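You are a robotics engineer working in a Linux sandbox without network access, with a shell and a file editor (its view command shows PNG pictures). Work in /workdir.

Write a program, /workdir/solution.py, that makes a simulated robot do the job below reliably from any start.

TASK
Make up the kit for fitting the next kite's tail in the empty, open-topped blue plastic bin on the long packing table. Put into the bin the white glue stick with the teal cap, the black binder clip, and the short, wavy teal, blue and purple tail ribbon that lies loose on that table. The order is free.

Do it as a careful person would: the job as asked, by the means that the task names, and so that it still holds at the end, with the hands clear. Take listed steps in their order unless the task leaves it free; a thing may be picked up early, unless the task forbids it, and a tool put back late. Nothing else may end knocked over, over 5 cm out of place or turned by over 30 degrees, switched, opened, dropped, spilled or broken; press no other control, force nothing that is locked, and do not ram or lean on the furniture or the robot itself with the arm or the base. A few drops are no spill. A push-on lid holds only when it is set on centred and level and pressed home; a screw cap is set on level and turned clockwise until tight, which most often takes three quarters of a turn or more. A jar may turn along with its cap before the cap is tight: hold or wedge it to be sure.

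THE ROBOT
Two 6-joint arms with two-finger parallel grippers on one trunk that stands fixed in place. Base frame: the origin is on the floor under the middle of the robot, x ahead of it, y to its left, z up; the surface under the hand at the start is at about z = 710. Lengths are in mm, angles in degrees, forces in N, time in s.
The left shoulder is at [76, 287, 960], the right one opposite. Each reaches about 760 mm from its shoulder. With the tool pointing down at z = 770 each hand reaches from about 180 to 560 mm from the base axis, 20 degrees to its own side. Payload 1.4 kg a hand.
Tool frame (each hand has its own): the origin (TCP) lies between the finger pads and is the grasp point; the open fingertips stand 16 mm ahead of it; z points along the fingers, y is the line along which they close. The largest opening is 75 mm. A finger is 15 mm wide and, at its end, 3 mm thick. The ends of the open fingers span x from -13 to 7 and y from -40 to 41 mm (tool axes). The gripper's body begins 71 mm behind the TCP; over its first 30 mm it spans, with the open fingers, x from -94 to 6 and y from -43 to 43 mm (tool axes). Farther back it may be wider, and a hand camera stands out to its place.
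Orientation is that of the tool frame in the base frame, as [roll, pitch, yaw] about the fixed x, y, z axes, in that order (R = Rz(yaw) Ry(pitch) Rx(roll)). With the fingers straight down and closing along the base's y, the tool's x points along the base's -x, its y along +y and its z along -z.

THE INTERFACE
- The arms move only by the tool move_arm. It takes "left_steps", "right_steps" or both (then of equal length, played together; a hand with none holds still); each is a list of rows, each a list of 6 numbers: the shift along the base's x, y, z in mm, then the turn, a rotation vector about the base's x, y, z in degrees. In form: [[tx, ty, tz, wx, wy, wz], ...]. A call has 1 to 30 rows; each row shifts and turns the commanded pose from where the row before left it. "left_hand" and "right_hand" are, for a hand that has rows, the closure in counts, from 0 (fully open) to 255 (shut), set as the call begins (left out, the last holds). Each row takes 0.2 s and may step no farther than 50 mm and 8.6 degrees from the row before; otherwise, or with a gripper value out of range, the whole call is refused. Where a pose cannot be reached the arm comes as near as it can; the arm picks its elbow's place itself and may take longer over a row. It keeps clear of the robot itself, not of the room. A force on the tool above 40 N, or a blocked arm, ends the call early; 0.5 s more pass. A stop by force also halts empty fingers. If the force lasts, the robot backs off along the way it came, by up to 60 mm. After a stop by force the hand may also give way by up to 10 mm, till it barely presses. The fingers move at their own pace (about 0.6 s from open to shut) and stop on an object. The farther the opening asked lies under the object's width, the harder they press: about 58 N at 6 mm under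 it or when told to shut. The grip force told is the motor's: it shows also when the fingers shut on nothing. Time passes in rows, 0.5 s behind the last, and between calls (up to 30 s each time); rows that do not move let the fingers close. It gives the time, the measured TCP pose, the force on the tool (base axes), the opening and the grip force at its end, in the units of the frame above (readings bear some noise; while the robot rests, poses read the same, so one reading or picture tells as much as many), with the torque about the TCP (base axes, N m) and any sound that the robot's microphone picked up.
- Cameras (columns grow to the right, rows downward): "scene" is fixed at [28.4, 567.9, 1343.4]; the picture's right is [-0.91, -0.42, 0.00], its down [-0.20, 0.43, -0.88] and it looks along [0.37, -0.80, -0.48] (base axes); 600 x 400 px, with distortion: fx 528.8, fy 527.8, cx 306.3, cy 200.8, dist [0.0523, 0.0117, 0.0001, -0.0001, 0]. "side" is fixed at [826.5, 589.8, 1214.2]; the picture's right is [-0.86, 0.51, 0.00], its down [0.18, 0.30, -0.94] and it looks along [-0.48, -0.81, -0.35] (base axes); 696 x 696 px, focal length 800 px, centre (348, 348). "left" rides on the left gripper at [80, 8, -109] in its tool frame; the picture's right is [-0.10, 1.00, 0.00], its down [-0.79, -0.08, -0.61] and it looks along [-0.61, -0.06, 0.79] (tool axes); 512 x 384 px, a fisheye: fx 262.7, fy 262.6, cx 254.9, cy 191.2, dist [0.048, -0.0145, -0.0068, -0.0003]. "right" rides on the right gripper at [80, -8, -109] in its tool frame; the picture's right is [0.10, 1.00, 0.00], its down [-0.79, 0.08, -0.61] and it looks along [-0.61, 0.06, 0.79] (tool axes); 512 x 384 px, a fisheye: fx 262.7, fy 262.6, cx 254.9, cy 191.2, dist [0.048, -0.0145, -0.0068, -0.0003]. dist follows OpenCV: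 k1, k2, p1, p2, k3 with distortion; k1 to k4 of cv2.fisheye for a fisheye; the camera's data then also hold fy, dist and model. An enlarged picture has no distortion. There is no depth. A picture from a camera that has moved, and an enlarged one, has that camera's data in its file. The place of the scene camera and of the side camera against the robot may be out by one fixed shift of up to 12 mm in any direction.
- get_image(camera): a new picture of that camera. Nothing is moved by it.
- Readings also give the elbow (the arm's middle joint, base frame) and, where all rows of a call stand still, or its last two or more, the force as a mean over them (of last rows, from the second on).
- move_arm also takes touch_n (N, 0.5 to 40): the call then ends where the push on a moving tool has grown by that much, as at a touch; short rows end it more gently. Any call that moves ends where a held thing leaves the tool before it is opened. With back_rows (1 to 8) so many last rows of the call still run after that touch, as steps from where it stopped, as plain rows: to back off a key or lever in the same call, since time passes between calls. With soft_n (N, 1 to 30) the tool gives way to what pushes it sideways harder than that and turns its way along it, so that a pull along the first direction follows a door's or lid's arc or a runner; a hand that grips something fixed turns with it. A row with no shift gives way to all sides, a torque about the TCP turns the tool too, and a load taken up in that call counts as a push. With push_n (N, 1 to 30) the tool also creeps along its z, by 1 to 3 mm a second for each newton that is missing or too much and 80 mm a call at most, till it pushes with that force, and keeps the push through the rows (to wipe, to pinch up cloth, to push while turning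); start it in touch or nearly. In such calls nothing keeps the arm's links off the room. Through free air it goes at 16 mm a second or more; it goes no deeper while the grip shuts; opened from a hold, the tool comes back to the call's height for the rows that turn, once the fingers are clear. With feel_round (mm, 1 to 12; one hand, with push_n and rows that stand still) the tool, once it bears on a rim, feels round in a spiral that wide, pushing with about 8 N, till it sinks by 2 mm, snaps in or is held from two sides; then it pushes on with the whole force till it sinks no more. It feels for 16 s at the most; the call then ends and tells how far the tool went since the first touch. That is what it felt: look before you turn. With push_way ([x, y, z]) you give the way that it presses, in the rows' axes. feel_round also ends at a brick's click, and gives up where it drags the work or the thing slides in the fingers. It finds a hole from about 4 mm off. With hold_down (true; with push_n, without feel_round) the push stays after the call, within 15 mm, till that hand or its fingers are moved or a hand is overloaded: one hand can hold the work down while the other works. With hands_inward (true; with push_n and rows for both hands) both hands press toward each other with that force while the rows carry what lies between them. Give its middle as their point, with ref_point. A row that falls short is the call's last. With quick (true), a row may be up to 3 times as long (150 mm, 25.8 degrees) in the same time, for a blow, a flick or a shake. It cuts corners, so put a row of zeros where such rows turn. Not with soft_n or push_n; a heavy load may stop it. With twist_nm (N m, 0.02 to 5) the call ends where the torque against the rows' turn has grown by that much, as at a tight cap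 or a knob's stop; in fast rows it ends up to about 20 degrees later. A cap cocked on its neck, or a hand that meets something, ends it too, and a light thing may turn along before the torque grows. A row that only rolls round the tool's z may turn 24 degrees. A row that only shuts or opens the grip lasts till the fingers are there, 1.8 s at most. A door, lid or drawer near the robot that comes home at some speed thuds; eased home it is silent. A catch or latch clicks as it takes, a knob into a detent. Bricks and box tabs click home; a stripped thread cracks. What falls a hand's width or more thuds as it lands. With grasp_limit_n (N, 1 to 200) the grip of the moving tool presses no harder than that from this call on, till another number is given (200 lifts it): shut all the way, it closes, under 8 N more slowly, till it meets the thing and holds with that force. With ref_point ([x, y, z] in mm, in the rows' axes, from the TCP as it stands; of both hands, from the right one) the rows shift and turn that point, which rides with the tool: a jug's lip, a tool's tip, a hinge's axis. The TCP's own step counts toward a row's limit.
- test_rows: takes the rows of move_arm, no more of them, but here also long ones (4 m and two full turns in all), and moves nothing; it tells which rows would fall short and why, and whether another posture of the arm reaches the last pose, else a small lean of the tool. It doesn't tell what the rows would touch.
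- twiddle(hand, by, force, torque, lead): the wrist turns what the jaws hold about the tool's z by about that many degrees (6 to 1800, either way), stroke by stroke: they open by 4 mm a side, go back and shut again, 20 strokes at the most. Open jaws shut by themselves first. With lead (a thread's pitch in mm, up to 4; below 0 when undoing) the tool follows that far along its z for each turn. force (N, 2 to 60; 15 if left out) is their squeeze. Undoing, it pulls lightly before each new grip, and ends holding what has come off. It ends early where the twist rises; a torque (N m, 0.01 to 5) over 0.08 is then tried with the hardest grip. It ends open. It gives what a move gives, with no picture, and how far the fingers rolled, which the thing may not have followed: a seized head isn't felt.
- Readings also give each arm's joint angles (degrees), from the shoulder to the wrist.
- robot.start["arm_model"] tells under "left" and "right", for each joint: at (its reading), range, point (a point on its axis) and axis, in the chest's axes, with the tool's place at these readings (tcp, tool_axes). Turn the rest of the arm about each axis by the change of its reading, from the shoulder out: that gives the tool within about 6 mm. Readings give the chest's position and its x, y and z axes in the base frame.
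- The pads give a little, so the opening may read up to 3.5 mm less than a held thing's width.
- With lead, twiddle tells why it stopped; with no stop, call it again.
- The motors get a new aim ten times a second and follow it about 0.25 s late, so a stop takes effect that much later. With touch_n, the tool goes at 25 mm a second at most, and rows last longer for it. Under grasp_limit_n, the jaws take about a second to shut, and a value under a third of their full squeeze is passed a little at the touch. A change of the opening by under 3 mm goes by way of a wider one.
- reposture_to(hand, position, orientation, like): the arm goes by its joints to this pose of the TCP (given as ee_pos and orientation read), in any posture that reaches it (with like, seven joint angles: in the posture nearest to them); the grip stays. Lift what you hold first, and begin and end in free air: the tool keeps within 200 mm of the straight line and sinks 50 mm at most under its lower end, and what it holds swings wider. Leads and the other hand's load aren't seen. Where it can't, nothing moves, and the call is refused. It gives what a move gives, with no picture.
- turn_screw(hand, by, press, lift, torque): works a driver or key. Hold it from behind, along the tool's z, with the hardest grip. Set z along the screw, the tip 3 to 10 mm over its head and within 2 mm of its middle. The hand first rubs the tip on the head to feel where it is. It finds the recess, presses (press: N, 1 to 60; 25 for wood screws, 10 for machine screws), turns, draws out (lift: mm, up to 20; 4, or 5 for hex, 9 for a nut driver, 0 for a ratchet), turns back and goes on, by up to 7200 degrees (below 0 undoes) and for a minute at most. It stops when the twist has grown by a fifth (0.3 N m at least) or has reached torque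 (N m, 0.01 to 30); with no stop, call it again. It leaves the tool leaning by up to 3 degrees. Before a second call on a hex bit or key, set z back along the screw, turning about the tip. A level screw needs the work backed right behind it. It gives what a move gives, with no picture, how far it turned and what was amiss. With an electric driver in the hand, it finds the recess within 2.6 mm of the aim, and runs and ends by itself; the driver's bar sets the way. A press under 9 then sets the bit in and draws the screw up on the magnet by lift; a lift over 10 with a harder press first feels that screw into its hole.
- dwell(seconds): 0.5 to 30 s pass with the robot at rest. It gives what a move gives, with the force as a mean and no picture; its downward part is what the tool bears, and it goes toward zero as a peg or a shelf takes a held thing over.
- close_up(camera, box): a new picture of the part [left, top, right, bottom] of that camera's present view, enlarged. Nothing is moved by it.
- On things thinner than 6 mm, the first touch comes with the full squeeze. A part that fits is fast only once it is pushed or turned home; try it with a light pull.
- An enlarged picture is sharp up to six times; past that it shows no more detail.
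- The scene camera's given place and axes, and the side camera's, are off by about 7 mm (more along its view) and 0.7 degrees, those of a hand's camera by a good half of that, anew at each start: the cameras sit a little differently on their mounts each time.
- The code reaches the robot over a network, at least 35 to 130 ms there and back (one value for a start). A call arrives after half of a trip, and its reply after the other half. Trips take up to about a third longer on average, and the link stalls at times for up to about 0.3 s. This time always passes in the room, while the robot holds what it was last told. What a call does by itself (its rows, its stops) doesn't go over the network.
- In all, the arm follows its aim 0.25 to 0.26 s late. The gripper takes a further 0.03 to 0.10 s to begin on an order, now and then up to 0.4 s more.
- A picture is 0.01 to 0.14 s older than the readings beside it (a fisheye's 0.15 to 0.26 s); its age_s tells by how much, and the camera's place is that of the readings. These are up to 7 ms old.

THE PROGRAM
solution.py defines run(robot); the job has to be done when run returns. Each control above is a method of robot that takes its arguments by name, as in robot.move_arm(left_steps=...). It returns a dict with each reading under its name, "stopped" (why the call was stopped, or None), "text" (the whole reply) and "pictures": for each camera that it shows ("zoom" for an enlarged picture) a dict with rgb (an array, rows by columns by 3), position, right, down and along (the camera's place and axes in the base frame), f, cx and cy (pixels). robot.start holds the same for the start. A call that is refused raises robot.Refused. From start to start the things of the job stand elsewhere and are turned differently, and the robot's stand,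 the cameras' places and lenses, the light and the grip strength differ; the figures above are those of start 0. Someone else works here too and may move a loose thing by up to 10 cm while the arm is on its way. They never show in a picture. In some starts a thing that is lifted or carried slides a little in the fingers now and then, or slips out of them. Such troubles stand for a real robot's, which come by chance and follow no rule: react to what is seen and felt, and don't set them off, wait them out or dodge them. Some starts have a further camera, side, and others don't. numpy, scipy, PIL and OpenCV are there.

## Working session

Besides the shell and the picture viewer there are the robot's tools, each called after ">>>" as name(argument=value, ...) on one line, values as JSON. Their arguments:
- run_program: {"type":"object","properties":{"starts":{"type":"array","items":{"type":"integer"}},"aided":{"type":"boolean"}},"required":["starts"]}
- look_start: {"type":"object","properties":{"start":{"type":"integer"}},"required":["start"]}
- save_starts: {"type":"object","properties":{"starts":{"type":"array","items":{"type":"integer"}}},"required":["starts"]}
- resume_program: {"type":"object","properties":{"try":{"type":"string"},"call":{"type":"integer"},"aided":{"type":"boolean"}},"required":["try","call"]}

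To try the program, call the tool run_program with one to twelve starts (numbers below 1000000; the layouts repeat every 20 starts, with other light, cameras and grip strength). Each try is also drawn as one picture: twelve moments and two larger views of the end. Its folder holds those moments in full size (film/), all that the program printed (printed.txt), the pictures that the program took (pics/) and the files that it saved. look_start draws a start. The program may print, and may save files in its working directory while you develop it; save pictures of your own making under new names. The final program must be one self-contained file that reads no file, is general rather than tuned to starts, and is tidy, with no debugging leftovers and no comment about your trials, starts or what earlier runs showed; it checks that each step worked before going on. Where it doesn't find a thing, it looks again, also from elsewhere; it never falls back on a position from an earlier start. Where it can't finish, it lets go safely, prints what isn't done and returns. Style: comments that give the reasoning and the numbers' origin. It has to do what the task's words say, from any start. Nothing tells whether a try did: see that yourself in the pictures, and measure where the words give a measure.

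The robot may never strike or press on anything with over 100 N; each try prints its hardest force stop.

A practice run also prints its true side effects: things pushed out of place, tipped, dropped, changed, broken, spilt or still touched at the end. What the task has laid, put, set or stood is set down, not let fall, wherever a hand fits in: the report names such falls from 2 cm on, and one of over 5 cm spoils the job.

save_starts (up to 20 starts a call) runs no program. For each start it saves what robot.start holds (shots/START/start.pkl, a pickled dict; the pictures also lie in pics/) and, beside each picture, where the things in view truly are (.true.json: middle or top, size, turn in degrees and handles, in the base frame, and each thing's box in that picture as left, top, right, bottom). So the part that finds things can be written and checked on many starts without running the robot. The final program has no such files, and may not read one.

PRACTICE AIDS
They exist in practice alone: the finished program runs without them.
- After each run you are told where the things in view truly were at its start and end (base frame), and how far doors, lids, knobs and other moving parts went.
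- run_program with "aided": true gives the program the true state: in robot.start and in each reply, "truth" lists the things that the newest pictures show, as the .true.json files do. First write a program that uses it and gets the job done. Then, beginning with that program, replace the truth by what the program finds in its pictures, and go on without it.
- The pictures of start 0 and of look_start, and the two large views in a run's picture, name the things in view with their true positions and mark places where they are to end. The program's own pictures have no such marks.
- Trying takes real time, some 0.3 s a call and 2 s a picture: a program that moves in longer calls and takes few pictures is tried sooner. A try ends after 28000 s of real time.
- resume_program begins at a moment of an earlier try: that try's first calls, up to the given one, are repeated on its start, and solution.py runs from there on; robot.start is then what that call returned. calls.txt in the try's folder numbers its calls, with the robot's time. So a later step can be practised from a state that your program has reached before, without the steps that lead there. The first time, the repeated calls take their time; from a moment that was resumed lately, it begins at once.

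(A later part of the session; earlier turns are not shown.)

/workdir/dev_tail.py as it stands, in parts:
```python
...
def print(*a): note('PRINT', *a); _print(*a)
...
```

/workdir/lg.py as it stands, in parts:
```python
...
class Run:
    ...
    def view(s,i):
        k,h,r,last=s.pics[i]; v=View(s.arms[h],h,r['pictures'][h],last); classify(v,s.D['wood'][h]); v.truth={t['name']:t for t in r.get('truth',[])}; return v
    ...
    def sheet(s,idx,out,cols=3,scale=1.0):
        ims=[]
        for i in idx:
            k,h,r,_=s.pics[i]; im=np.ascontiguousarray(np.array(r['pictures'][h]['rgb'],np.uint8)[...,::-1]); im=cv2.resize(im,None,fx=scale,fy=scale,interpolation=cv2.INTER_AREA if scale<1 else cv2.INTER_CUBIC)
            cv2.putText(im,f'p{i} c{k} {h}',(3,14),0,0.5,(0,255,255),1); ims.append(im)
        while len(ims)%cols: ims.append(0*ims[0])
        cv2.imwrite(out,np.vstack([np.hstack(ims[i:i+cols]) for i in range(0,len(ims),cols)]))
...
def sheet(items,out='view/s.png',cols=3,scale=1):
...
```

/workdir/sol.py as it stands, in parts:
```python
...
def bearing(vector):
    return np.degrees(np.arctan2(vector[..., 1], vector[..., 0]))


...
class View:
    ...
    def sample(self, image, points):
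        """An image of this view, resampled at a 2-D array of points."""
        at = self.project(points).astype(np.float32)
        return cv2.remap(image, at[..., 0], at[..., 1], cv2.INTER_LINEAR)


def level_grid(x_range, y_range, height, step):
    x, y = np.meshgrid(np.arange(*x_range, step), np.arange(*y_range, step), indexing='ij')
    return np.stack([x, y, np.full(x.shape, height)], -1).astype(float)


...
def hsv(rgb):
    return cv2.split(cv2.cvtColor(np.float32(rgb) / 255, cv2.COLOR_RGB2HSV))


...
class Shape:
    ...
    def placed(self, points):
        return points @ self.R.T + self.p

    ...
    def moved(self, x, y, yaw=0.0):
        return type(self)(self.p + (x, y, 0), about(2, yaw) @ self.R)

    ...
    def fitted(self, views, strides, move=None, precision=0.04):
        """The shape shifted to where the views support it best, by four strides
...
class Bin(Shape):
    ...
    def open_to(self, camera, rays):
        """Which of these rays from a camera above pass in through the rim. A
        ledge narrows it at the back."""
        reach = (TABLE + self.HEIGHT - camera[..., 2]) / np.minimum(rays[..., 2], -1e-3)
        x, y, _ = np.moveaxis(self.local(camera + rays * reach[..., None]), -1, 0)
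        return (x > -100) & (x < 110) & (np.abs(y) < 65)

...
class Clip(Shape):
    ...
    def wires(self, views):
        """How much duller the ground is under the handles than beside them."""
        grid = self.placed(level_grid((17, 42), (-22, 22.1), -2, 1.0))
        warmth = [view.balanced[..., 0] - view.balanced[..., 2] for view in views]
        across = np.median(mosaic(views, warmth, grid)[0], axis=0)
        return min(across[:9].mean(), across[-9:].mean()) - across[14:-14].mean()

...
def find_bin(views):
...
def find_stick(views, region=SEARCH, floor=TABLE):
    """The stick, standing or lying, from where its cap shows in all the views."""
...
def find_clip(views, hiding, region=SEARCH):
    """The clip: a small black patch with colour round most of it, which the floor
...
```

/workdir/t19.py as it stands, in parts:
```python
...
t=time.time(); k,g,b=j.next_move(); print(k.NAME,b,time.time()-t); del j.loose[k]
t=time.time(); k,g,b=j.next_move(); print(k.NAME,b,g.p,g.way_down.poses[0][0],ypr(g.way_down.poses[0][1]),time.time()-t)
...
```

```bash
cd /workdir; cat src/p7*; cat dev_tail.py; cat lg.py; python3 lg.py 22 208 224
```

```text
# ------------------------------------------------------------------- the job

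# Where the right hand looks from (place, yaw, pitch, roll); the left mirrors it.
# Every joint differs between them, as the calibration needs, and the last two
# look along the table from its side, past the bin's walls.
LOOKOUTS = (((300, -130, 960), 0, 0, 0), ((330, -50, 900), -45, 0, 0),
            ((380, -20, 930), 0, 10, 0), ((450, -10, 930), 25, 20, 0),
            ((530, -20, 910), 90, 0, -30), ((380, -30, 900), 90, 0, -10))
ORDER = (Clip, Ribbon, Stick)
# What the opening reads on each thing: its width, less up to 3.5 that the pads give.
HELD = {Clip: (8, 42), Ribbon: (0.7, 22), Stick: (18, 29)}
HOVER = 3   # steps above a path's foot from which the thing is looked at again


def holds(hand):
    low, high = HELD[hand.load.kind]
    return low < hand.gap < high


def seen_again(thing, view, grip, hiding):
    """The thing as this close view shows it, and by how much the grip must shift."""
    if isinstance(thing, Ribbon):
        spot = grip.p + TIP * grip.R[:, 2]
        colour, count = colour_mosaic([view], 'ribbon', thing.cells[None], hiding)
        pieces = ribbon_pieces([view], hiding, around(spot, 60))
        piece = min(pieces, key=lambda piece: piece.distance(spot), default=None)
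        note('overlap', colour[count[0] > 0.5].mean(), (count > 0.5).mean())
        if piece is None or piece.distance(spot) > 15 or colour[count[0] > 0.5].mean() < 0.45:
            return None, None
        # Only the place across the band matters.
        across = grip.R[:, 1]
        return thing, across * ((piece.crossing(spot)[0] - spot) @ across)
    seen = thing.fitted([view], (4, 4) if isinstance(thing, Stick) and thing.upright else (4, 4, 6))
    shift, ray = seen.p - thing.p, unit(thing.p - view.position)
    # The flatter the view, the less it tells of the distance along it.
    along = unit(ray * (1, 1, 0))
    shift -= along * (shift @ along) * 0.25 / (0.25 + ray[2] ** 2)
    swing = norm(turn_between(thing.R, seen.R))
    note('refit', thing.match([view]), seen.match([view]), seen.p - thing.p, shift, swing, ray[2])
    if seen.match([view]).min() < 0.2 or norm(shift) > 11 or swing > 18:
        return None, None
    return thing.moved(*shift[:2]), shift


class Job:
    def __init__(self, robot):
        self.hands = {name: Hand(robot, name) for name in HANDS}
        self.arms = {name: hand.arm for name, hand in self.hands.items()}
        self.bin = self.clutter = self.bare = None
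        self.loose = {}    # for each kind on the table, the thing as it lies
        self.packed = {}   # for each kind in the bin, its place in the bin's own axes
        self.stick_moved = False

    def survey(self):
        """Pictures of the table, by the hands that are free."""
        views = []
        for name, hand in self.hands.items():
            mirror = -SIDE[name]
            for place, yaw, pitch, roll in () if hand.load else LOOKOUTS:
                p = np.multiply(place, (1, mirror, 1)) + 0.0
                R = attitude(mirror * yaw, pitch, mirror * roll)
                hand.travel(p, R)
                views.append(hand.look())
            hand.park()
        return views

    def get_ready(self):
        views = [hand.first_view for hand in self.hands.values()]
        self.hands['left'].park()
        views += self.survey()
        miss, counts = calibrate(self.arms, views)
        note('calibration', miss, counts)
        for name, hand in self.hands.items():
            hand.wood = wood_colour([view for view in views if view.hand == name])
        for view in views:
            classify(view, self.hands[view.hand].wood)
        self.take_stock(views)

    def take_stock(self, views):
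        self.bin = find_bin(views)
        if self.bin is None:
            raise Setback('the bin is not in sight')
        stick = find_stick(views)
        hiding = [thing for thing in (self.bin, stick) if thing]
        things = {Stick: stick, Clip: find_clip(views, hiding), Ribbon: find_ribbon(views, hiding)}
        self.loose = {kind: thing for kind, thing in things.items()
                      if thing and not self.bin.holds(thing.p) and kind not in self.packed}
        self.clutter = find_clutter(views, hiding, things[Ribbon])
        self.bare = find_bare_table(views, hiding)
        note('stock', self.bin.p, bearing(self.bin.R[:, 0]), *[(k.NAME[:4], t.p.round().tolist()) for k, t in self.loose.items()])

    def obstacles(self, *left_out):
        things = [thing for kind, thing in self.loose.items() if kind not in left_out]
        return [self.bin, Beam, self.clutter] + things

    def way_into_bin(self, grip, load):
        obstacles = [self.bin, Beam]
        if Stick in self.loose and load.kind is not Stick:
            obstacles.append(self.loose[Stick])
        contents = [self.bin.placed(place) for place in self.packed.values()]
        return plan_release(self.arms[grip.hand], grip.hand, load, self.bin, obstacles, contents)

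    def way_to_table(self, grip, load):
        """To the bare spot that is farthest from the other things, up to a hand's breadth."""
        others = [thing for kind, thing in self.loose.items() if kind is not load.kind]
        apart = np.min([np.full(len(self.bare), 150.0), 60 + self.bin.distance(self.bare)]
                       + [thing.distance(self.bare) for thing in others], axis=0)
        spots = self.bare[np.argsort(0.05 * norm(self.bare - grip.p) - apart)]
        path = plan_set_down(self.arms[grip.hand], grip.hand, load, grip.R, spots[:40],
                             self.obstacles(load.kind))
        return path, AMPLE if path else -np.inf

    def pick_up(self, hand, thing, grip):
        kind, poses = type(thing), grip.way_up.smoothed()
        hand.set_gap(grip.gap)
        hand.travel(*poses[-1])
        hand.trail = poses[-1:]
        hand.look()
        hand.descend(poses[HOVER:-1][::-1])
        thing, shift = seen_again(thing, hand.look(), grip, [self.bin])
        if thing is None:
            raise Setback(f'the {kind.NAME} is no longer where it was')
        note('shift', shift)
        poses = [(p + shift, R) for p, R in poses[:HOVER]]
        hand.descend(poses[:0:-1])
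        hand.settle(*poses[1], 3)
        hand.land(*poses[0], press=4 if kind is Ribbon else 0)
        hand.look()
        hand.load = Load(thing, *hand.pose)
        hand.set_gap(0)
        note('closed', hand.gap, hand.pose[0] - poses[0][0])
        if not holds(hand):
            raise Setback(f'the fingers missed the {kind.NAME}')
        del self.loose[kind]
        hand.ascend()
        if not holds(hand):
            raise Setback(f'the {kind.NAME} slipped')

    def put_down(self, hand, path):
        """Set the load down at the foot of the path, and tell where it is."""
        load, poses = hand.load, path.smoothed()
        hand.travel(*poses[-1])
        hand.trail = poses[-1:]
        view = hand.look()
        seen = self.bin.fitted([view], (3, 3, 1))
        note('bin', self.bin.match([view]), seen.match([view]), seen.p - self.bin.p, hand.gap)
        hand.descend(poses[-2:0:-1])
        hand.land(*poses[0], press=3 if load.standing else 0)
        note('down', hand.gap, hand.pose[0] - poses[0][0])
        if not holds(hand):
            raise Setback(f'the {load.kind.NAME} slipped')
        p, R = hand.pose
        hand.load = None
        hand.set_gap(load.release)
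        hand.ascend()
        return p + R @ load.p

    def stick_in_the_way(self):
        """Whether the clip can be taken much better once the stick is gone."""
        if self.stick_moved or Stick not in self.loose or Clip not in self.loose:
            return False
        now, without = (
            max((grip.worth for hand, arm in self.arms.items()
                 for grip in grips(arm, hand, self.loose[Clip], obstacles)), default=-99)
            for obstacles in (self.obstacles(Clip), self.obstacles(Clip, Stick)))
        note('clip worth', now, without)
        return without > now + 9

    def next_move(self):
        blocked = self.stick_in_the_way()
        moves = [(kind, self.way_into_bin) for kind in ORDER]
        if blocked:
            moves = [(Ribbon, self.way_into_bin), (Stick, self.way_to_table)] + moves
        for kind, way in moves:
            grip = kind in self.loose and plan_move(self.arms, self.loose[kind],
                                                    self.obstacles(kind), way)
            if grip:
                return kind, grip, way == self.way_into_bin
        raise Setback('no way was found to take what is left')

    def pack_next(self):
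        kind, grip, to_bin = self.next_move()
        hand = self.hands[grip.hand]
        note('plan', kind.NAME, grip.hand, (grip.p, grip.R), grip.gap, grip.way_up.clear, to_bin, grip.way_down.poses[0], grip.way_down.clear)
        thing = self.loose[kind]
        self.pick_up(hand, thing, grip)
        place = self.put_down(hand, grip.way_down)
        hand.set_gap(OPEN)
        if to_bin:
            self.packed[kind] = self.bin.local(place)
            hand.travel(*plan_look_in(hand.first_view, self.bin, place))
            hand.look()
            note('packed', kind.NAME, place)
        else:
            self.stick_moved = True
            self.loose[kind] = thing.moved(*(place - thing.p)[:2])
        hand.park()

    def back_off(self):
        for hand in self.hands.values():
            if hand.load and not holds(hand):
                hand.load = None
            if hand.load:
                hand.set_gap(hand.load.release)
                hand.load = None
            hand.ascend()
            hand.set_gap(OPEN)
            hand.park()


def run(robot):
    job = Job(robot)
    job.get_ready()
    setbacks = 0
    while len(job.packed) < len(ORDER) and setbacks < 3:
        try:
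            job.pack_next()
        except Setback as setback:
            setbacks += 1
            print('Looking again:', setback)
            job.back_off()
            job.take_stock(job.survey())


# ---- development logging (not part of the final program)
import pickle, time, traceback
np.set_printoptions(precision=1, suppress=True, linewidth=200)
LOG = []
def _fmt(a):
    if isinstance(a, tuple) and len(a) == 2 and np.shape(a[1]) == (3, 3):
        y, p, r = Rotation.from_matrix(a[1] @ DOWN).as_euler('ZYX', degrees=True)
        return f'{np.round(a[0])}{np.round([y, -p, r])}'
    if isinstance(a, (float, np.floating)): return f'{a:.2f}'
    if isinstance(a, np.ndarray) and np.abs(a).max() <= 1: return str([round(float(v), 2) for v in a.ravel()])
    return str(a)
def note(*a):
    line = f"[{sum(e[0] != 'note' for e in LOG) - 1}|p{sum(e[0] == 'get_image' for e in LOG)}] " + ' '.join(map(_fmt, a))
    LOG.append(('note', line)); open('notes.txt', 'a').write(line + '\n')
class _Proxy:
    def __init__(s, r): s.r, s.start, s.Refused = r, r.start, r.Refused
    def __getattr__(s, name):
        def call(**k):
            out = getattr(s.r, name)(**k); LOG.append((name, k, out)); return out
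        return call
_run, _init, _print = run, Job.__init__, print
def print(*a): note('PRINT', *a); _print(*a)
JOBS = []
def _init2(s, r): JOBS.append(s); _init(s, r)
Job.__init__ = _init2
STEPS = []
_step = Hand.step
def _step2(s, *pose):
    try: return _step(s, *pose)
    finally: STEPS.append((sum(e[0] != 'note' for e in LOG) - 1, s.name, pose, s.pose, s.gap))
Hand.step = _step2
def run(robot):
    LOG.append(('start', {}, robot.start)); t = time.process_time()
    try: _run(_Proxy(robot))
    except BaseException: note(traceback.format_exc()); raise
    finally:
        note('cpu', time.process_time() - t)
        j = JOBS[-1]
        pickle.dump({'log': LOG, 'steps': STEPS, 'errors': {h: a.errors for h, a in j.arms.items()}, 'wood': {h: a.wood for h, a in j.hands.items()},
                     'bin': j.bin and (j.bin.p, j.bin.R)}, open('log.pkl', 'wb'))
import pickle,glob,sys,numpy as np
from sol import *
from data import ypr
np.set_printoptions(precision=1,suppress=True,linewidth=220)
def rundir(tag): 
    return sorted(glob.glob(f'/workdir/runs/{tag}' if '_' in str(tag) else f'/workdir/runs/*_start{tag}'))[-1]
class Run:
    def __init__(s,tag):
        s.dir=rundir(tag); D=pickle.load(open(s.dir+'/log.pkl','rb')); s.D=D; s.log=D['log']; s.start=s.log[0][2]
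        s.arms={h:Arm(s.start,h) for h in HANDS}
        for h in HANDS: s.arms[h].errors=D['errors'][h]
        s.calls=[e for e in s.log if e[0]!='note']; s.bin=D['bin'] and Bin(*D['bin']); s.pics=[None]; last=s.start
        for k,e in enumerate(s.calls):
            if e[0]=='move_arm': last=e[2]
            if e[0]=='get_image': s.pics.append((k,e[1]['camera'],e[2],last))
    def view(s,i):
        k,h,r,last=s.pics[i]; v=View(s.arms[h],h,r['pictures'][h],last); classify(v,s.D['wood'][h]); v.truth={t['name']:t for t in r.get('truth',[])}; return v
    def show(s,a,b):
        aim={h:list(read_pose(s.start,h)) for h in HANDS}; k=-1
        for e in s.log:
            if e[0]=='note':
                if a<=k<=b: print('   ',e[1])
                continue
            k+=1
            if e[0]=='move_arm':
                h='left' if 'left_steps' in e[1] else 'right'; rows=e[1][h+'_steps']; r=e[2]
                for row in rows: aim[h]=[aim[h][0]+row[:3],turn(row[3:])@aim[h][1]]
                p,R=read_pose(r,h); q,m=s.arms[h].inverse(p,R); tp,tR=s.arms[h].true_pose(q)
                if a<=k<=b: print(k,h[0],len(rows),'t',r['t'],tp,ypr(tR),'lag',p-aim[h][0],turn_between(aim[h][1],R),'m %.0f'%m,'F',np.round(r[h+'_contact_force']),'gap',r[h+'_finger_gap'],r['stopped'] or '',[l[:200] for l in r['text'].split('\n') if not l.startswith(('left_','right_','t:','chest')) and 'joints allow' not in l and 'rows' not in l[:22]] or '')
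            elif a<=k<=b: print(k,e[0],e[1])
    def sheet(s,idx,out,cols=3,scale=1.0):
        ims=[]
        for i in idx:
            k,h,r,_=s.pics[i]; im=np.ascontiguousarray(np.array(r['pictures'][h]['rgb'],np.uint8)[...,::-1]); im=cv2.resize(im,None,fx=scale,fy=scale,interpolation=cv2.INTER_AREA if scale<1 else cv2.INTER_CUBIC)
            cv2.putText(im,f'p{i} c{k} {h}',(3,14),0,0.5,(0,255,255),1); ims.append(im)
        while len(ims)%cols: ims.append(0*ims[0])
        cv2.imwrite(out,np.vstack([np.hstack(ims[i:i+cols]) for i in range(0,len(ims),cols)]))
if __name__=='__main__':
    r=Run(sys.argv[1])
    if sys.argv[2]=='p': r.sheet(list(map(int,sys.argv[3:])),'view/s.png')
    else: r.show(int(sys.argv[2]),int(sys.argv[3]))
def sheet(items,out='view/s.png',cols=3,scale=1):
    ims=[]
    for tag,idx in items:
        r=Run(str(tag))
        for i in idx:
            k,h,rep,_=r.pics[i]; im=np.ascontiguousarray(np.array(rep['pictures'][h]['rgb'],np.uint8)[...,::-1]); cv2.putText(im,f'{tag} p{i} {h}',(3,14),0,0.5,(0,255,255),1); ims.append(cv2.resize(im,None,fx=scale,fy=scale,interpolation=cv2.INTER_AREA))
    while len(ims)%cols: ims.append(0*ims[0])
    cv2.imwrite(out,np.vstack([np.hstack(ims[i:i+cols]) for i in range(0,len(ims),cols)]))
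208 l 4 t 350.6 [247.5 -28.5 837.8] [  3 -20   0] lag [-0.5  2.6 -8.6] [ 1.2  0.5 -0.1] m 25 F [ 0.  0. -2.] gap 31.1  
209 l 4 t 352.0 [247.6 -28.6 849.7] [  3 -20   0] lag [ 0.3  2.3 -8.3] [ 1.1  0.3 -0.2] m 23 F [ 1. -1. -2.] gap 31.1  
210 l 4 t 353.5 [246.5 -27.5 860.6] [  3 -20   0] lag [ 0.1  2.8 -9.2] [ 1.1  0.3 -0.2] m 21 F [-0. -0. -2.] gap 31.1  
211 l 4 t 354.9 [245.8 -27.4 872.5] [  3 -20   0] lag [-0.1  2.7 -9.8] [ 1.1  0.3 -0.4] m 19 F [ 2. -1. -1.] gap 31.1  
212 l 4 t 356.3 [245.7 -27.5 885.2] [  3 -20   0] lag [ 0.3  1.9 -9.7] [ 1.1  0.4 -0.2] m 17 F [-0. -1. -2.] gap 31.1  
213 l 23 t 361.6 [543.4  29.2 899.9] [-89   5  21] lag [-2.2 -2.4  2.3] [-0.7  0.  -0. ] m 12 F [-8.  4. -2.] gap 31.1  
214 get_image {'camera': 'left'}
    [214|p25] bin [0.87] [0.89] [4.1 1.8 0. ] 31.10
215 l 4 t 363.3 [543.2  30.5 884.3] [-89   4  21] lag [-2.  -1.   2.2] [-0.5 -0.1 -0.1] m 13 F [-7.  4. -2.] gap 31.1  
216 l 4 t 364.7 [545.7  28.7 872.5] [-89   3  20] lag [ 0.3 -1.6  3.7] [-0.5 -0.2 -0.1] m 11 F [-8.  6. -1.] gap 31.1  
217 l 4 t 366.1 [547.2  29.3 869.8] [-89   2  21] lag [ 1.5 -0.2 12.9] [ 0.1 -1.3 -0. ] m 12 F [-0. -1.  4.] gap 31.1  
218 l 4 t 367.5 [548.   28.8 867.6] [-89   2  22] lag [ 1.9 -0.1 28. ] [ 0.5 -2.6 -0. ] m 12 F [-8.  4.  6.] gap 31.1  
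219 l 4 t 368.9 [549.2  28.3 866.7] [-89   2  22] lag [ 3.3 -0.3 37.2] [ 0.7 -3.5  0.2] m 11 F [-10.   6.   7.] gap 31.1  
220 l 3 t 370.1 [550.6  27.9 866.3] [-89   2  22] lag [ 5.6 -0.7 36.9] [ 0.9 -3.9  0.4] m 11 F [ 3. -4.  9.] gap 31.1  
221 l 3 t 371.2 [550.7  28.  866.2] [-89   3  22] lag [ 7.5 -0.8 36.9] [ 1.  -4.2  0.6] m 12 F [ 2. -5.  9.] gap 31.0  
    [221|p25] PRINT Looking again: something holds the left hand back
222 r 2 t 372.2 [ 259.6 -379.1 1001.6] [1 0 0] lag [ 2.3  0.5 -3.5] [-0.2  0.  -0.1] m 11 F [ 1. -1.  0.] gap 74.9  
223 r 3 t 373.4 [ 259.5 -379.4 1001.6] [1 0 0] lag [ 2.   0.7 -2.5] [-0.2 -0.1  0.2] m 11 F [ 0.  1. -0.] gap 74.9  
224 l 2 t 374.6 [543.5  27.  835.9] [-89   3  19] lag [ 0.9 -2.2  6. ] [ 0.1 -0.7 -0.3] m 15 F [ 0. -1.  1.] gap 46.1  ['heard: thud']
```

```bash
cd /workdir; cat runs/012_start22/notes.txt; python3 lg.py 22 p 22 23 24 25; python3 lg.py 22 192 207; ls runs/012_start22 runs/012_start22/film
```

```text
[27|p12] calibration 0.31 {'right': 674, 'left': 963}
[27|p12] stock [538.7 -12.  710. ] 3.81 ('glue', [301.0, 3.0, 758.0]) ('bind', [242.0, -27.0, 717.0]) ('ribb', [354.0, 40.0, 714.0])
[27|p12] clip worth -99 22.00
[27|p12] plan ribbon right [339.  41. 726.][64. -0.  0.] 44 18.01 True [563. -55. 737.][ 93.  -1. -15.] 16.33
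[46|p14] overlap 0.93 1.00
[46|p14] shift [0.5, -0.25, -0.0]
[53|p15] closed 1.40 [-1.6  1.4 -0.3]
[74|p16] bin [0.84] [0.85] [ 2.5 -1.4  0. ] 1.40
[92|p16] down 1.40 [0.44, -0.28, -0.53]
[114|p17] packed ribbon [567.2 -55.2 721. ]
[115|p17] clip worth -99 22.00
[115|p17] plan glue stick right [299.  -1. 789.][60. 42.  0.] 62 8.70 False [308. 136. 789.][60. 42.  0.] 48.33
[129|p19] refit [0.51, 0.91] [0.54, 0.92] [1.3 1.1 0. ] [0.94, 0.47, 0.0] 0.00 -0.56
[129|p19] shift [0.94, 0.47, 0.0]
[134|p20] closed 23.40 [ 0.1 -0.2 -1.3]
[149|p21] bin [0.88] [0.9] [-2.  3.  0.] 23.40
[164|p21] down 23.40 [ 0.2  1.5 -0.9]
[180|p21] plan binder clip left [245. -27. 729.][  3. -20.   0.] 56 20.47 True [552.  33. 741.][-86.  -0.  19.] 17.45
[194|p23] refit [0.84] [0.89] [-1.2 -0.7  0. ] [-0.97, -0.78, 0.0] 5.32 -0.98
[194|p23] shift [-0.97, -0.78, 0.0]
[199|p24] closed 31.10 [-0.13, 0.05, -0.89]
[214|p25] bin [0.87] [0.89] [4.1 1.8 0. ] 31.10
[221|p25] PRINT Looking again: something holds the left hand back
[257|p37] stock [538.9 -11.1 710. ] 4.38 ('glue', [310.0, 143.0, 758.0])
[257|p37] plan glue stick right [308. 145. 791.][-50.  10.   0.] 62 55.09 True [476. -17. 796.][15. 10. -0.] 21.03
[271|p39] refit [0.79, 0.97] [0.92, 0.95] [ 1.6 -2.4  0. ] [ 1.1 -1.9  0. ] 0.00 -0.84
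[271|p39] shift [ 1.1 -1.9  0. ]
[277|p40] closed 23.40 [0.5 0.4 3.9]
[292|p41] bin [0.7] [0.71] [ 2.1 -1.9  0. ] 23.40
[305|p41] down 23.40 [-0.2  0.4 -2.3]
[322|p42] packed glue stick [477.3 -14.5 761.1]
[323|p42] PRINT Looking again: no way was found to take what is left
[353|p54] stock [538.8 -11.  710. ] 4.57
[353|p54] PRINT Looking again: no way was found to take what is left
[383|p66] stock [538.8 -10.9 710. ] 4.50
[383|p66] cpu 96.04
192 l 4 t 330.5 [246.4 -28.4 777.3] [  3 -20   0] lag [ 3.  -3.1  4.9] [-0.7 -0.4  0.3] m 35 F [0. 0. 2.] gap 56.0  
193 l 4 t 331.9 [244.5 -27.1 766. ] [  3 -20   0] lag [ 1.9 -3.   5.3] [-0.7 -0.4  0.1] m 37 F [-0.  0.  2.] gap 56.0  
194 get_image {'camera': 'left'}
    [194|p23] refit [0.84] [0.89] [-1.2 -0.7  0. ] [-0.97, -0.78, 0.0] 5.32 -0.98
    [194|p23] shift [-0.97, -0.78, 0.0]
195 l 4 t 333.4 [243.8 -27.2 753.2] [  3 -20   0] lag [ 1.7 -2.5  4.8] [-0.6 -0.3  0. ] m 39 F [ 1. -3.  0.] gap 56.0  
196 l 4 t 334.9 [243.8 -27.  741.7] [  3 -20   0] lag [ 1.3 -2.1  5. ] [-0.5 -0.2 -0.1] m 40 F [-1.  1.  1.] gap 56.0  
197 l 4 t 336.2 [242.7 -25.8 728.8] [  3 -20   1] lag [-0.6  0.1  3.7] [ 0.   0.2 -0.1] m 41 F [-3.  3.  2.] gap 56.0  
198 get_image {'camera': 'left'}
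199 l 2 t 337.7 [244.2 -27.8 728.6] [  3 -20   0] lag [ 0.9 -2.   3.7] [-0.6 -0.1  0. ] m 42 F [ 0. -1.  0.] gap 31.1  
    [199|p24] closed 31.10 [-0.13, 0.05, -0.89]
200 l 5 t 339.3 [242.1 -25.2 738.1] [  3 -20   1] lag [-3.   2.5 -7.3] [0.7 0.8 0. ] m 40 F [ 1. -1. -2.] gap 31.1  
201 l 4 t 340.7 [244.2 -26.5 751.9] [  3 -20   0] lag [-2.3  2.7 -7.6] [ 0.8  0.8 -0.1] m 38 F [ 3. -1. -2.] gap 31.1  
202 l 4 t 342.1 [247.4 -27.1 765.1] [  3 -20   0] lag [-2.   2.  -7.6] [0.7 0.5 0.1] m 37 F [ 1. -1. -2.] gap 31.1  
203 l 4 t 343.7 [248.  -29.1 777.5] [  3 -20   0] lag [-2.8  2.8 -8.7] [1.1 0.8 0. ] m 35 F [ 0. -1. -2.] gap 31.1  
204 l 4 t 345.0 [247.8 -29.1 789.5] [  3 -20   0] lag [-2.1  2.2 -8.5] [ 1.   0.6 -0. ] m 33 F [ 2. -1. -2.] gap 31.1  
205 l 4 t 346.4 [246.9 -27.  800.4] [  3 -20   0] lag [-2.2  3.7 -9.5] [ 1.2  0.6 -0. ] m 31 F [ 0.  0. -2.] gap 31.1  
206 l 4 t 347.8 [247.7 -29.  814.5] [  3 -20   0] lag [-1.4  2.5 -7.7] [ 1.   0.4 -0.1] m 29 F [ 1.  0. -2.] gap 31.1  
207 l 4 t 349.2 [247.3 -28.1 823.8] [  3 -20   0] lag [-1.1  2.9 -9.8] [ 1.2  0.5 -0.1] m 27 F [ 1. -0. -3.] gap 31.1  
runs/012_start22:
calls.txt
film
film.png
log.pkl
notes.txt
pics
printed.txt
solution.py

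runs/012_start22/film:
00_0s.png
01_27s.png
02_77s.png
03_105s.png
04_133s.png
05_166s.png
06_213s.png
07_265s.png
08_331s.png
09_446s.png
10_551s.png
11_652s.png
```

View /workdir/view/s.png

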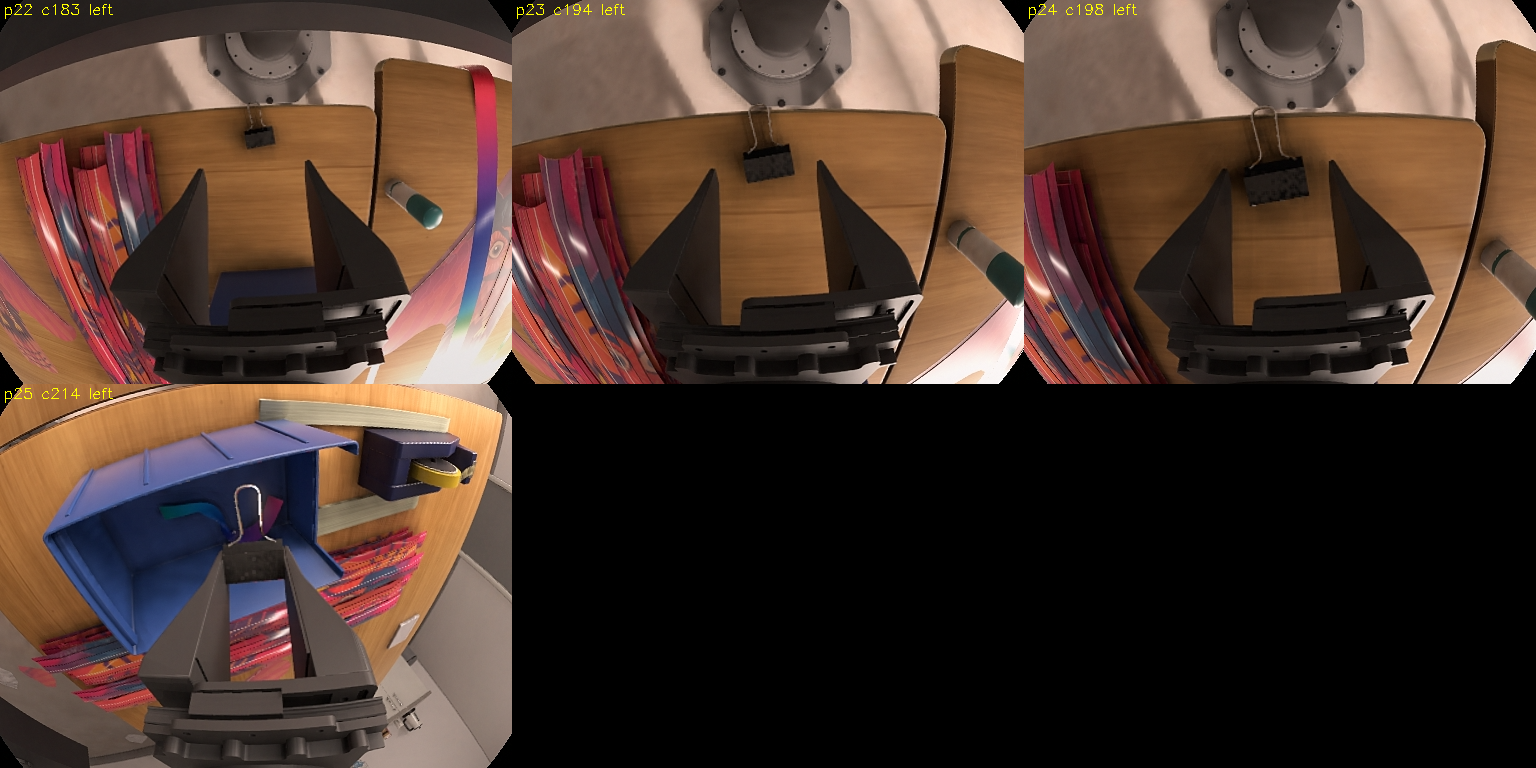

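```bash
cd /workdir; cat data.py t19.py par.sh; cat > t20.py <<'E'
from lg import *
r=Run('012_start22')
views=[r.view(i) for i in range(1,13)]
b=find_bin(views); s=find_stick(views); c=find_clip(views,[b,s])
print(c.p,bearing(c.R[:,0]),c.wires(views),c.moved(0,0,180).fitted(views,(2,2,10)).wires(views))
print([t for t in r.start['truth'] if 'clip' in t['name']])
E
python3 t20.py; grep packed runs/012*/notes.txt
```

```text
import pickle,glob,numpy as np
def survey(n):
    d=glob.glob(f'/workdir/runs/00[67]_start{n}')[0]; L=pickle.load(open(d+'/log.pkl','rb')); st=L[0][1]
    V=[(h,st,st['pictures'][h]) for h in('left','right')]+[(e[1],e[2],e[3]['pictures'][e[1]]) for e in L if e[0]=='img' and e[1] in('left','right')]
    T={}
    for t in st.get('truth',[]): T[t['name']]=t
    for e in L:
        if e[0]=='img':
            for t in e[3].get('truth',[]): T[t['name']]=t
    return st,V,T
_C={}
def calibrated(n):
    import sol
    if not _C:
        for f in glob.glob('/workdir/cal_1_*.pkl'): _C.update(pickle.load(open(f,'rb')))
    st,V,T=survey(n); arms={h:sol.Arm(st,h) for h in sol.HANDS}
    for h in arms: arms[h].errors=_C[n][0][h]
    return arms,[sol.View(arms[h],h,c,r) for h,r,c in V],T
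def seen(n):
    import sol
    arms,views,T=calibrated(n)
    for h in arms:
        w=sol.wood_colour([v for v in views if v.hand==h])
        for v in views:
            if v.hand==h: sol.classify(v,w)
    return arms,views,T
def world(n):
    import sol
    D={}
    for f in glob.glob('/workdir/det_1*.pkl'): D.update(pickle.load(open(f,'rb')))
    d=D[n]; b,s,c=sol.Bin(*d[0]),sol.Stick(*d[1]),sol.Clip(*d[2]); m,g,h=d[3]; h[m]=d[5]
    if not _C:
        for f in glob.glob('/workdir/cal_1_*.pkl'): _C.update(pickle.load(open(f,'rb')))
    st,V,T=survey(n); arms={k:sol.Arm(st,k) for k in sol.HANDS}
    for k in arms: arms[k].errors=_C[n][0][k]
    return arms,b,s,c,sol.Ribbon(m,g,h),sol.Patch(*d[4])
def ypr(R):
    from scipy.spatial.transform import Rotation
    y,p,r=Rotation.from_matrix(R@np.diag([-1.,1,-1])).as_euler('ZYX',degrees=True); return np.array([y,-p,r]).round().astype(int)
from lg import *
import solution as S, time
S.note=lambda *a: print(*map(S._fmt,a))
from data import seen
arms,views,T=seen(102)
class Rb: start=pickle.load(open(glob.glob('runs/006_start102')[0]+'/log.pkl','rb'))[0][1]
j=S.Job(Rb)
for h in HANDS: j.arms[h].errors=arms[h].errors
j.take_stock(views); print(len(j.bare))
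t=time.time(); k,g,b=j.next_move(); print(k.NAME,b,time.time()-t); del j.loose[k]
t=time.time(); k,g,b=j.next_move(); print(k.NAME,b,g.p,g.way_down.poses[0][0],ypr(g.way_down.poses[0][1]),time.time()-t)
t=time.time(); p,R=S.plan_look_in(j.hands['right'].first_view,j.bin,j.bin.p+(-60,20,10)); print(p,ypr(R),time.time()-t)
OMP_NUM_THREADS=1 python $1 100 101 102 103 104 105 106 107 108 109 >o1.txt 2>&1 & OMP_NUM_THREADS=1 python $1 110 111 112 113 114 115 116 117 118 119 > o2.txt 2>&1; wait; cat o1.txt o2.txt
[241.6 -27.2 717. ] 5.275901088600228 31.418884 6.650322
[{'name': 'binder clip', 'centre': [246.0, -31.0, 718.0], 'size': [32.0, 53.0, 17.0], 'yaw': 99.0, 'tilt': 1, 'foot_top_z': [710.0, 727.0]}]
runs/012_start22/notes.txt:[114|p17] packed ribbon [567.2 -55.2 721. ]
runs/012_start22/notes.txt:[322|p42] packed glue stick [477.3 -14.5 761.1]
runs/012_start24/notes.txt:[90|p17] packed binder clip [667.5 -58.  735.6]
runs/012_start24/notes.txt:[177|p22] packed ribbon [662.6 -55.5 736.8]
runs/012_start24/notes.txt:[242|p27] packed glue stick [636.7  -9.  763.9]
runs/012_start28/notes.txt:[92|p17] packed binder clip [588.4 -56.7 732.5]
runs/012_start28/notes.txt:[182|p22] packed ribbon [586.8 -48.  726.9]
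runs/012_start28/notes.txt:[247|p27] packed glue stick [529.5 -41.6 763.5]
runs/012_start32/notes.txt:[146|p31] packed binder clip [591.3  34.9 732. ]
runs/012_start32/notes.txt:[232|p36] packed ribbon [615.2 -50.4 733.5]
runs/012_start32/notes.txt:[297|p41] packed glue stick [537.6 -13.1 759.3]
runs/012_start35/notes.txt:[95|p17] packed binder clip [720.3 -56.8 728.8]
runs/012_start35/notes.txt:[181|p22] packed ribbon [ 645.9 -113.8  725.6]
runs/012_start35/notes.txt:[246|p27] packed glue stick [608.1 -66.1 759.8]
runs/012_start38/notes.txt:[117|p17] packed ribbon [621.1 -71.1 730.5]
runs/012_start38/notes.txt:[247|p26] packed binder clip [597.  -72.  728.9]
runs/012_start38/notes.txt:[320|p31] packed glue stick [549.6 -28.4 764.6]
```

```bash
cd /workdir; python3 -c "
from lg import *
sheet([('012_start24',[17,22,27]),('012_start28',[17,22,27]),('012_start35',[17,22,27])],'view/s.png')
sheet([('012_start32',[31,36,41]),('012_start38',[17,26,31]),('012_start22',[17,42]),('012_start32',[13])],'view/s2.png')"
```

```text
(no output)
```

View /workdir/view/s.png

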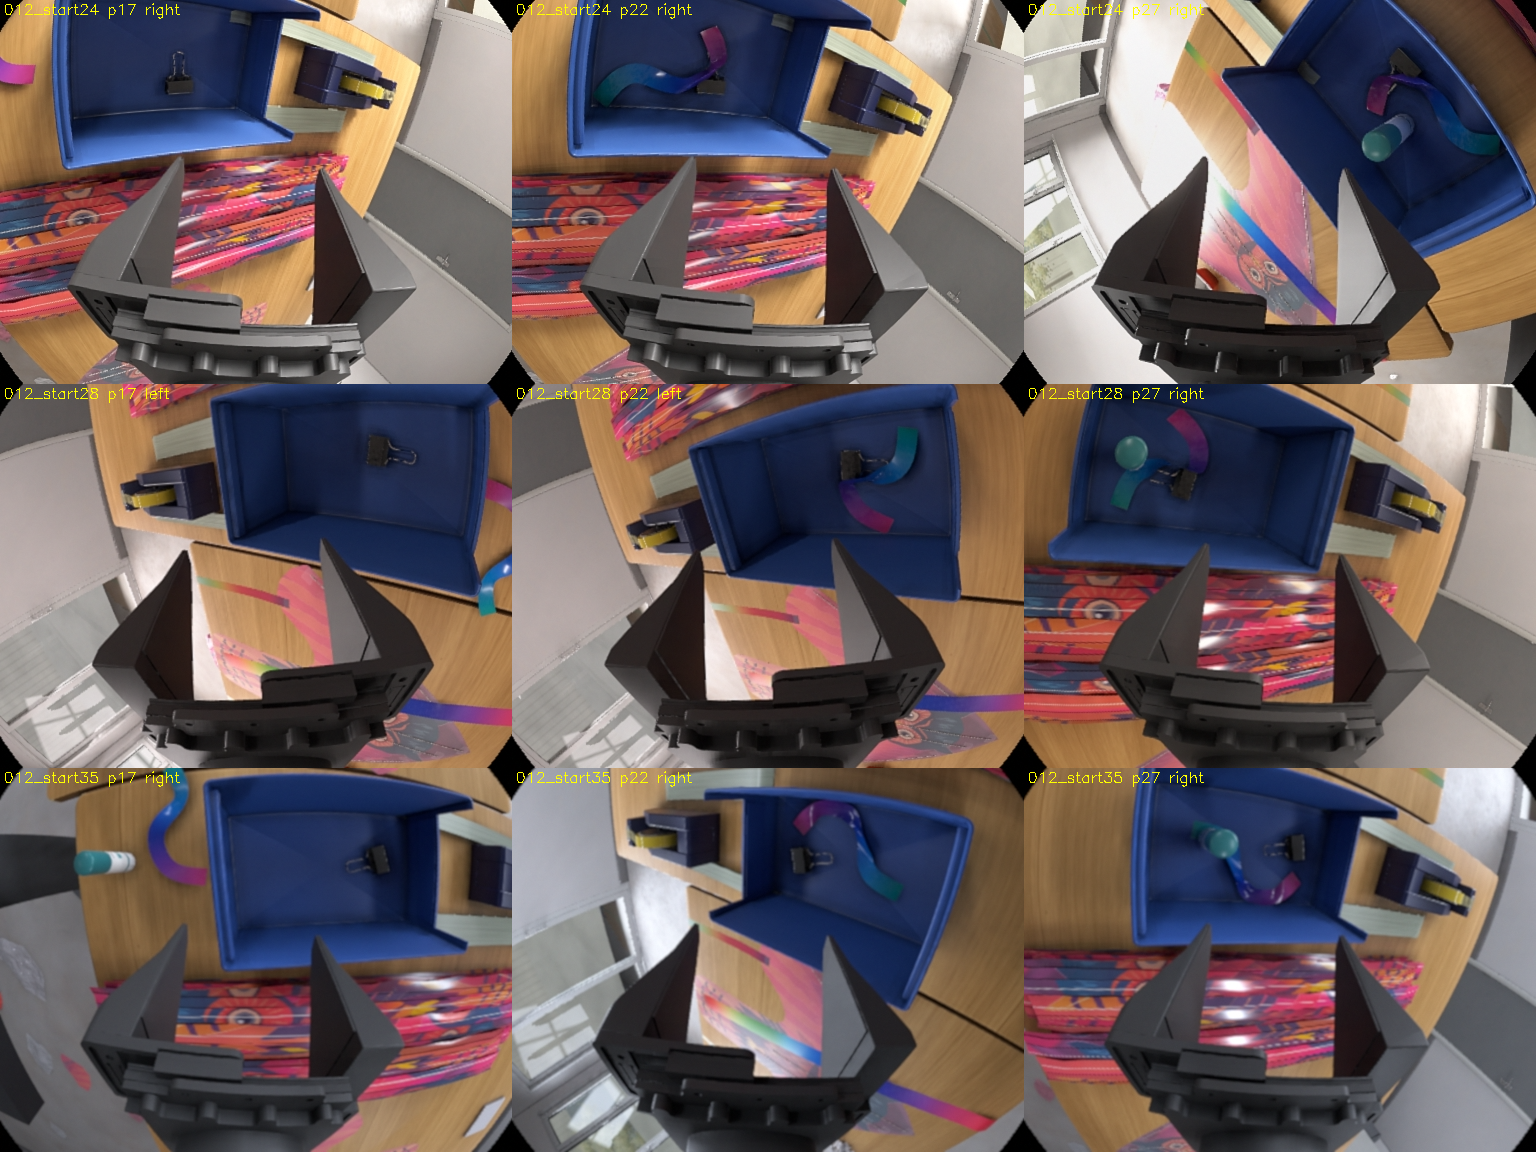

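View /workdir/view/s2.png

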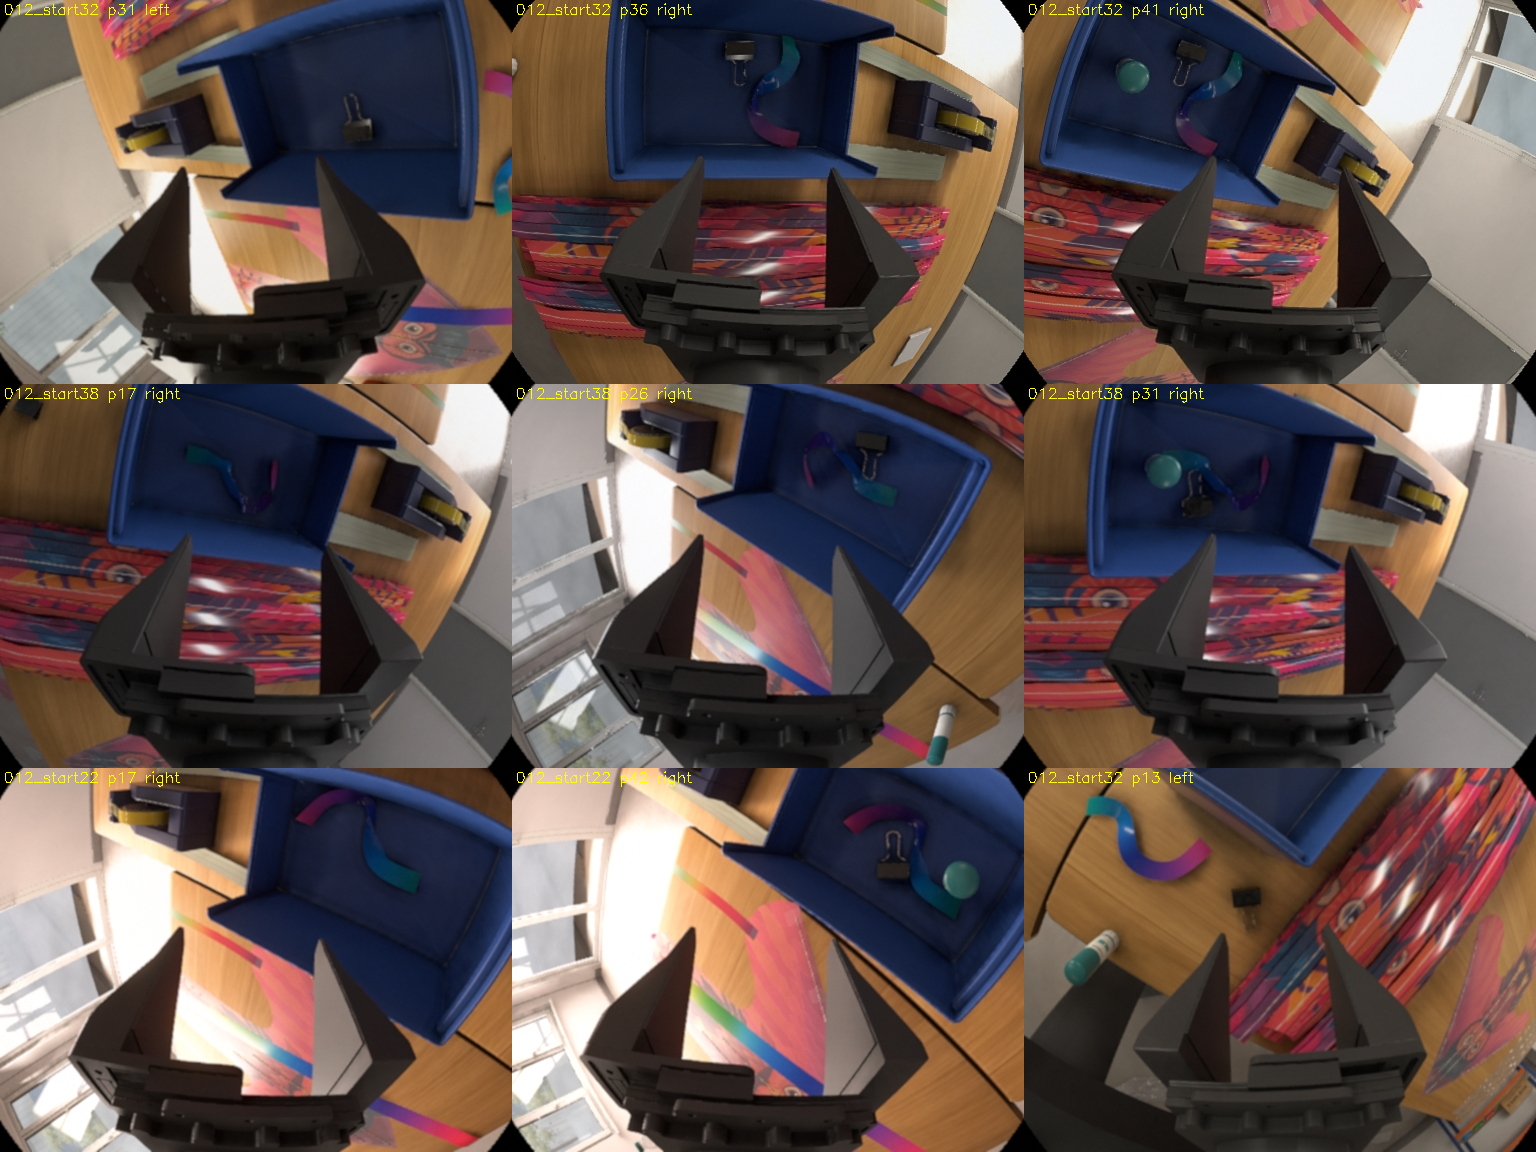

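```bash
cd /workdir; cat > t21.py <<'E'
from lg import *
items=[('012_start24',[17,22,27]),('012_start28',[17,22,27]),('012_start35',[17,22,27]),('012_start32',[31,36,41]),('012_start38',[17,26,31]),('012_start22',[17,42])]
rows=[]
for tag,idx in items:
    r=Run(tag); ims=[]
    for i in idx:
        v=r.view(i); b=r.bin
        grid=b.placed(level_grid((-130,130),(-90,90),10,1.0))
        ok=b.open_to(v.position,grid-v.position)*v.sample(v.free,grid)
        rgb=v.sample(v.balanced,grid); h,s,val=hsv(rgb+2)
        m=ok>0.5
        fl=np.median(rgb[m],axis=0); print(tag,i,fl,[round(float(np.median(x[m])),2) for x in (h,s,val)],'seen',m[20:-20,22:-22].mean().round(2))
        a=np.clip(rgb*(150/fl.max()),0,255)*(0.4+0.6*ok[...,None])
        sv=np.dstack([s*255,s*255,s*255]); vv=np.dstack([val/np.median(val[m])*128]*3)
        ims.append(np.hstack([a[...,::-1],sv,np.clip(vv,0,255)]))
    while len(ims)<3: ims.append(0*ims[0])
    rows.append(np.hstack(ims))
cv2.imwrite('view/s.png',np.vstack(rows))
E
python3 t21.py; python3 -c "
from lg import *
sheet([('011_start1',[27,28,29,30,31,32,33,36,37])],'view/s2.png')"
```

```text
012_start24 17 [30.1 39.4 69.8] [225.84, 0.55, 0.28] seen 0.97
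012_start24 22 [27.1 36.9 66.9] [225.62, 0.59, 0.27] seen 0.92
012_start24 27 [15.8 25.6 53.3] [225.52, 0.66, 0.22] seen 0.91
012_start28 17 [22.2 33.4 60.6] [223.95, 0.6, 0.25] seen 1.0
012_start28 22 [20.8 31.  58.2] [224.35, 0.62, 0.24] seen 1.0
012_start28 27 [22.4 33.9 62.9] [223.02, 0.62, 0.26] seen 1.0
012_start35 17 [31.4 45.9 82.9] [223.39, 0.6, 0.33] seen 1.0
012_start35 22 [28.7 40.9 74.7] [224.05, 0.6, 0.3] seen 0.9
012_start35 27 [29.5 44.3 80.7] [223.36, 0.61, 0.33] seen 0.99
012_start32 31 [24.  32.  58.3] [225.71, 0.57, 0.24] seen 0.99
012_start32 36 [18.9 30.2 57.3] [223.75, 0.65, 0.23] seen 1.0
012_start32 41 [23.2 35.1 63.6] [224.32, 0.6, 0.26] seen 0.98
012_start38 17 [19.7 31.2 60. ] [224.17, 0.67, 0.24] seen 1.0
012_start38 26 [24.1 38.2 70.9] [225.09, 0.63, 0.29] seen 0.94
012_start38 31 [22.1 33.9 64. ] [224.23, 0.66, 0.26] seen 1.0
012_start22 17 [24.7 34.7 69.7] [226.51, 0.62, 0.28] seen 1.0
012_start22 42 [23.6 33.8 66.2] [225.61, 0.63, 0.27] seen 0.98[ WARN:0@2.345] global loadsave.cpp:1063 imwrite_ Unsupported depth image for selected encoder is fallbacked to CV_8U.
```

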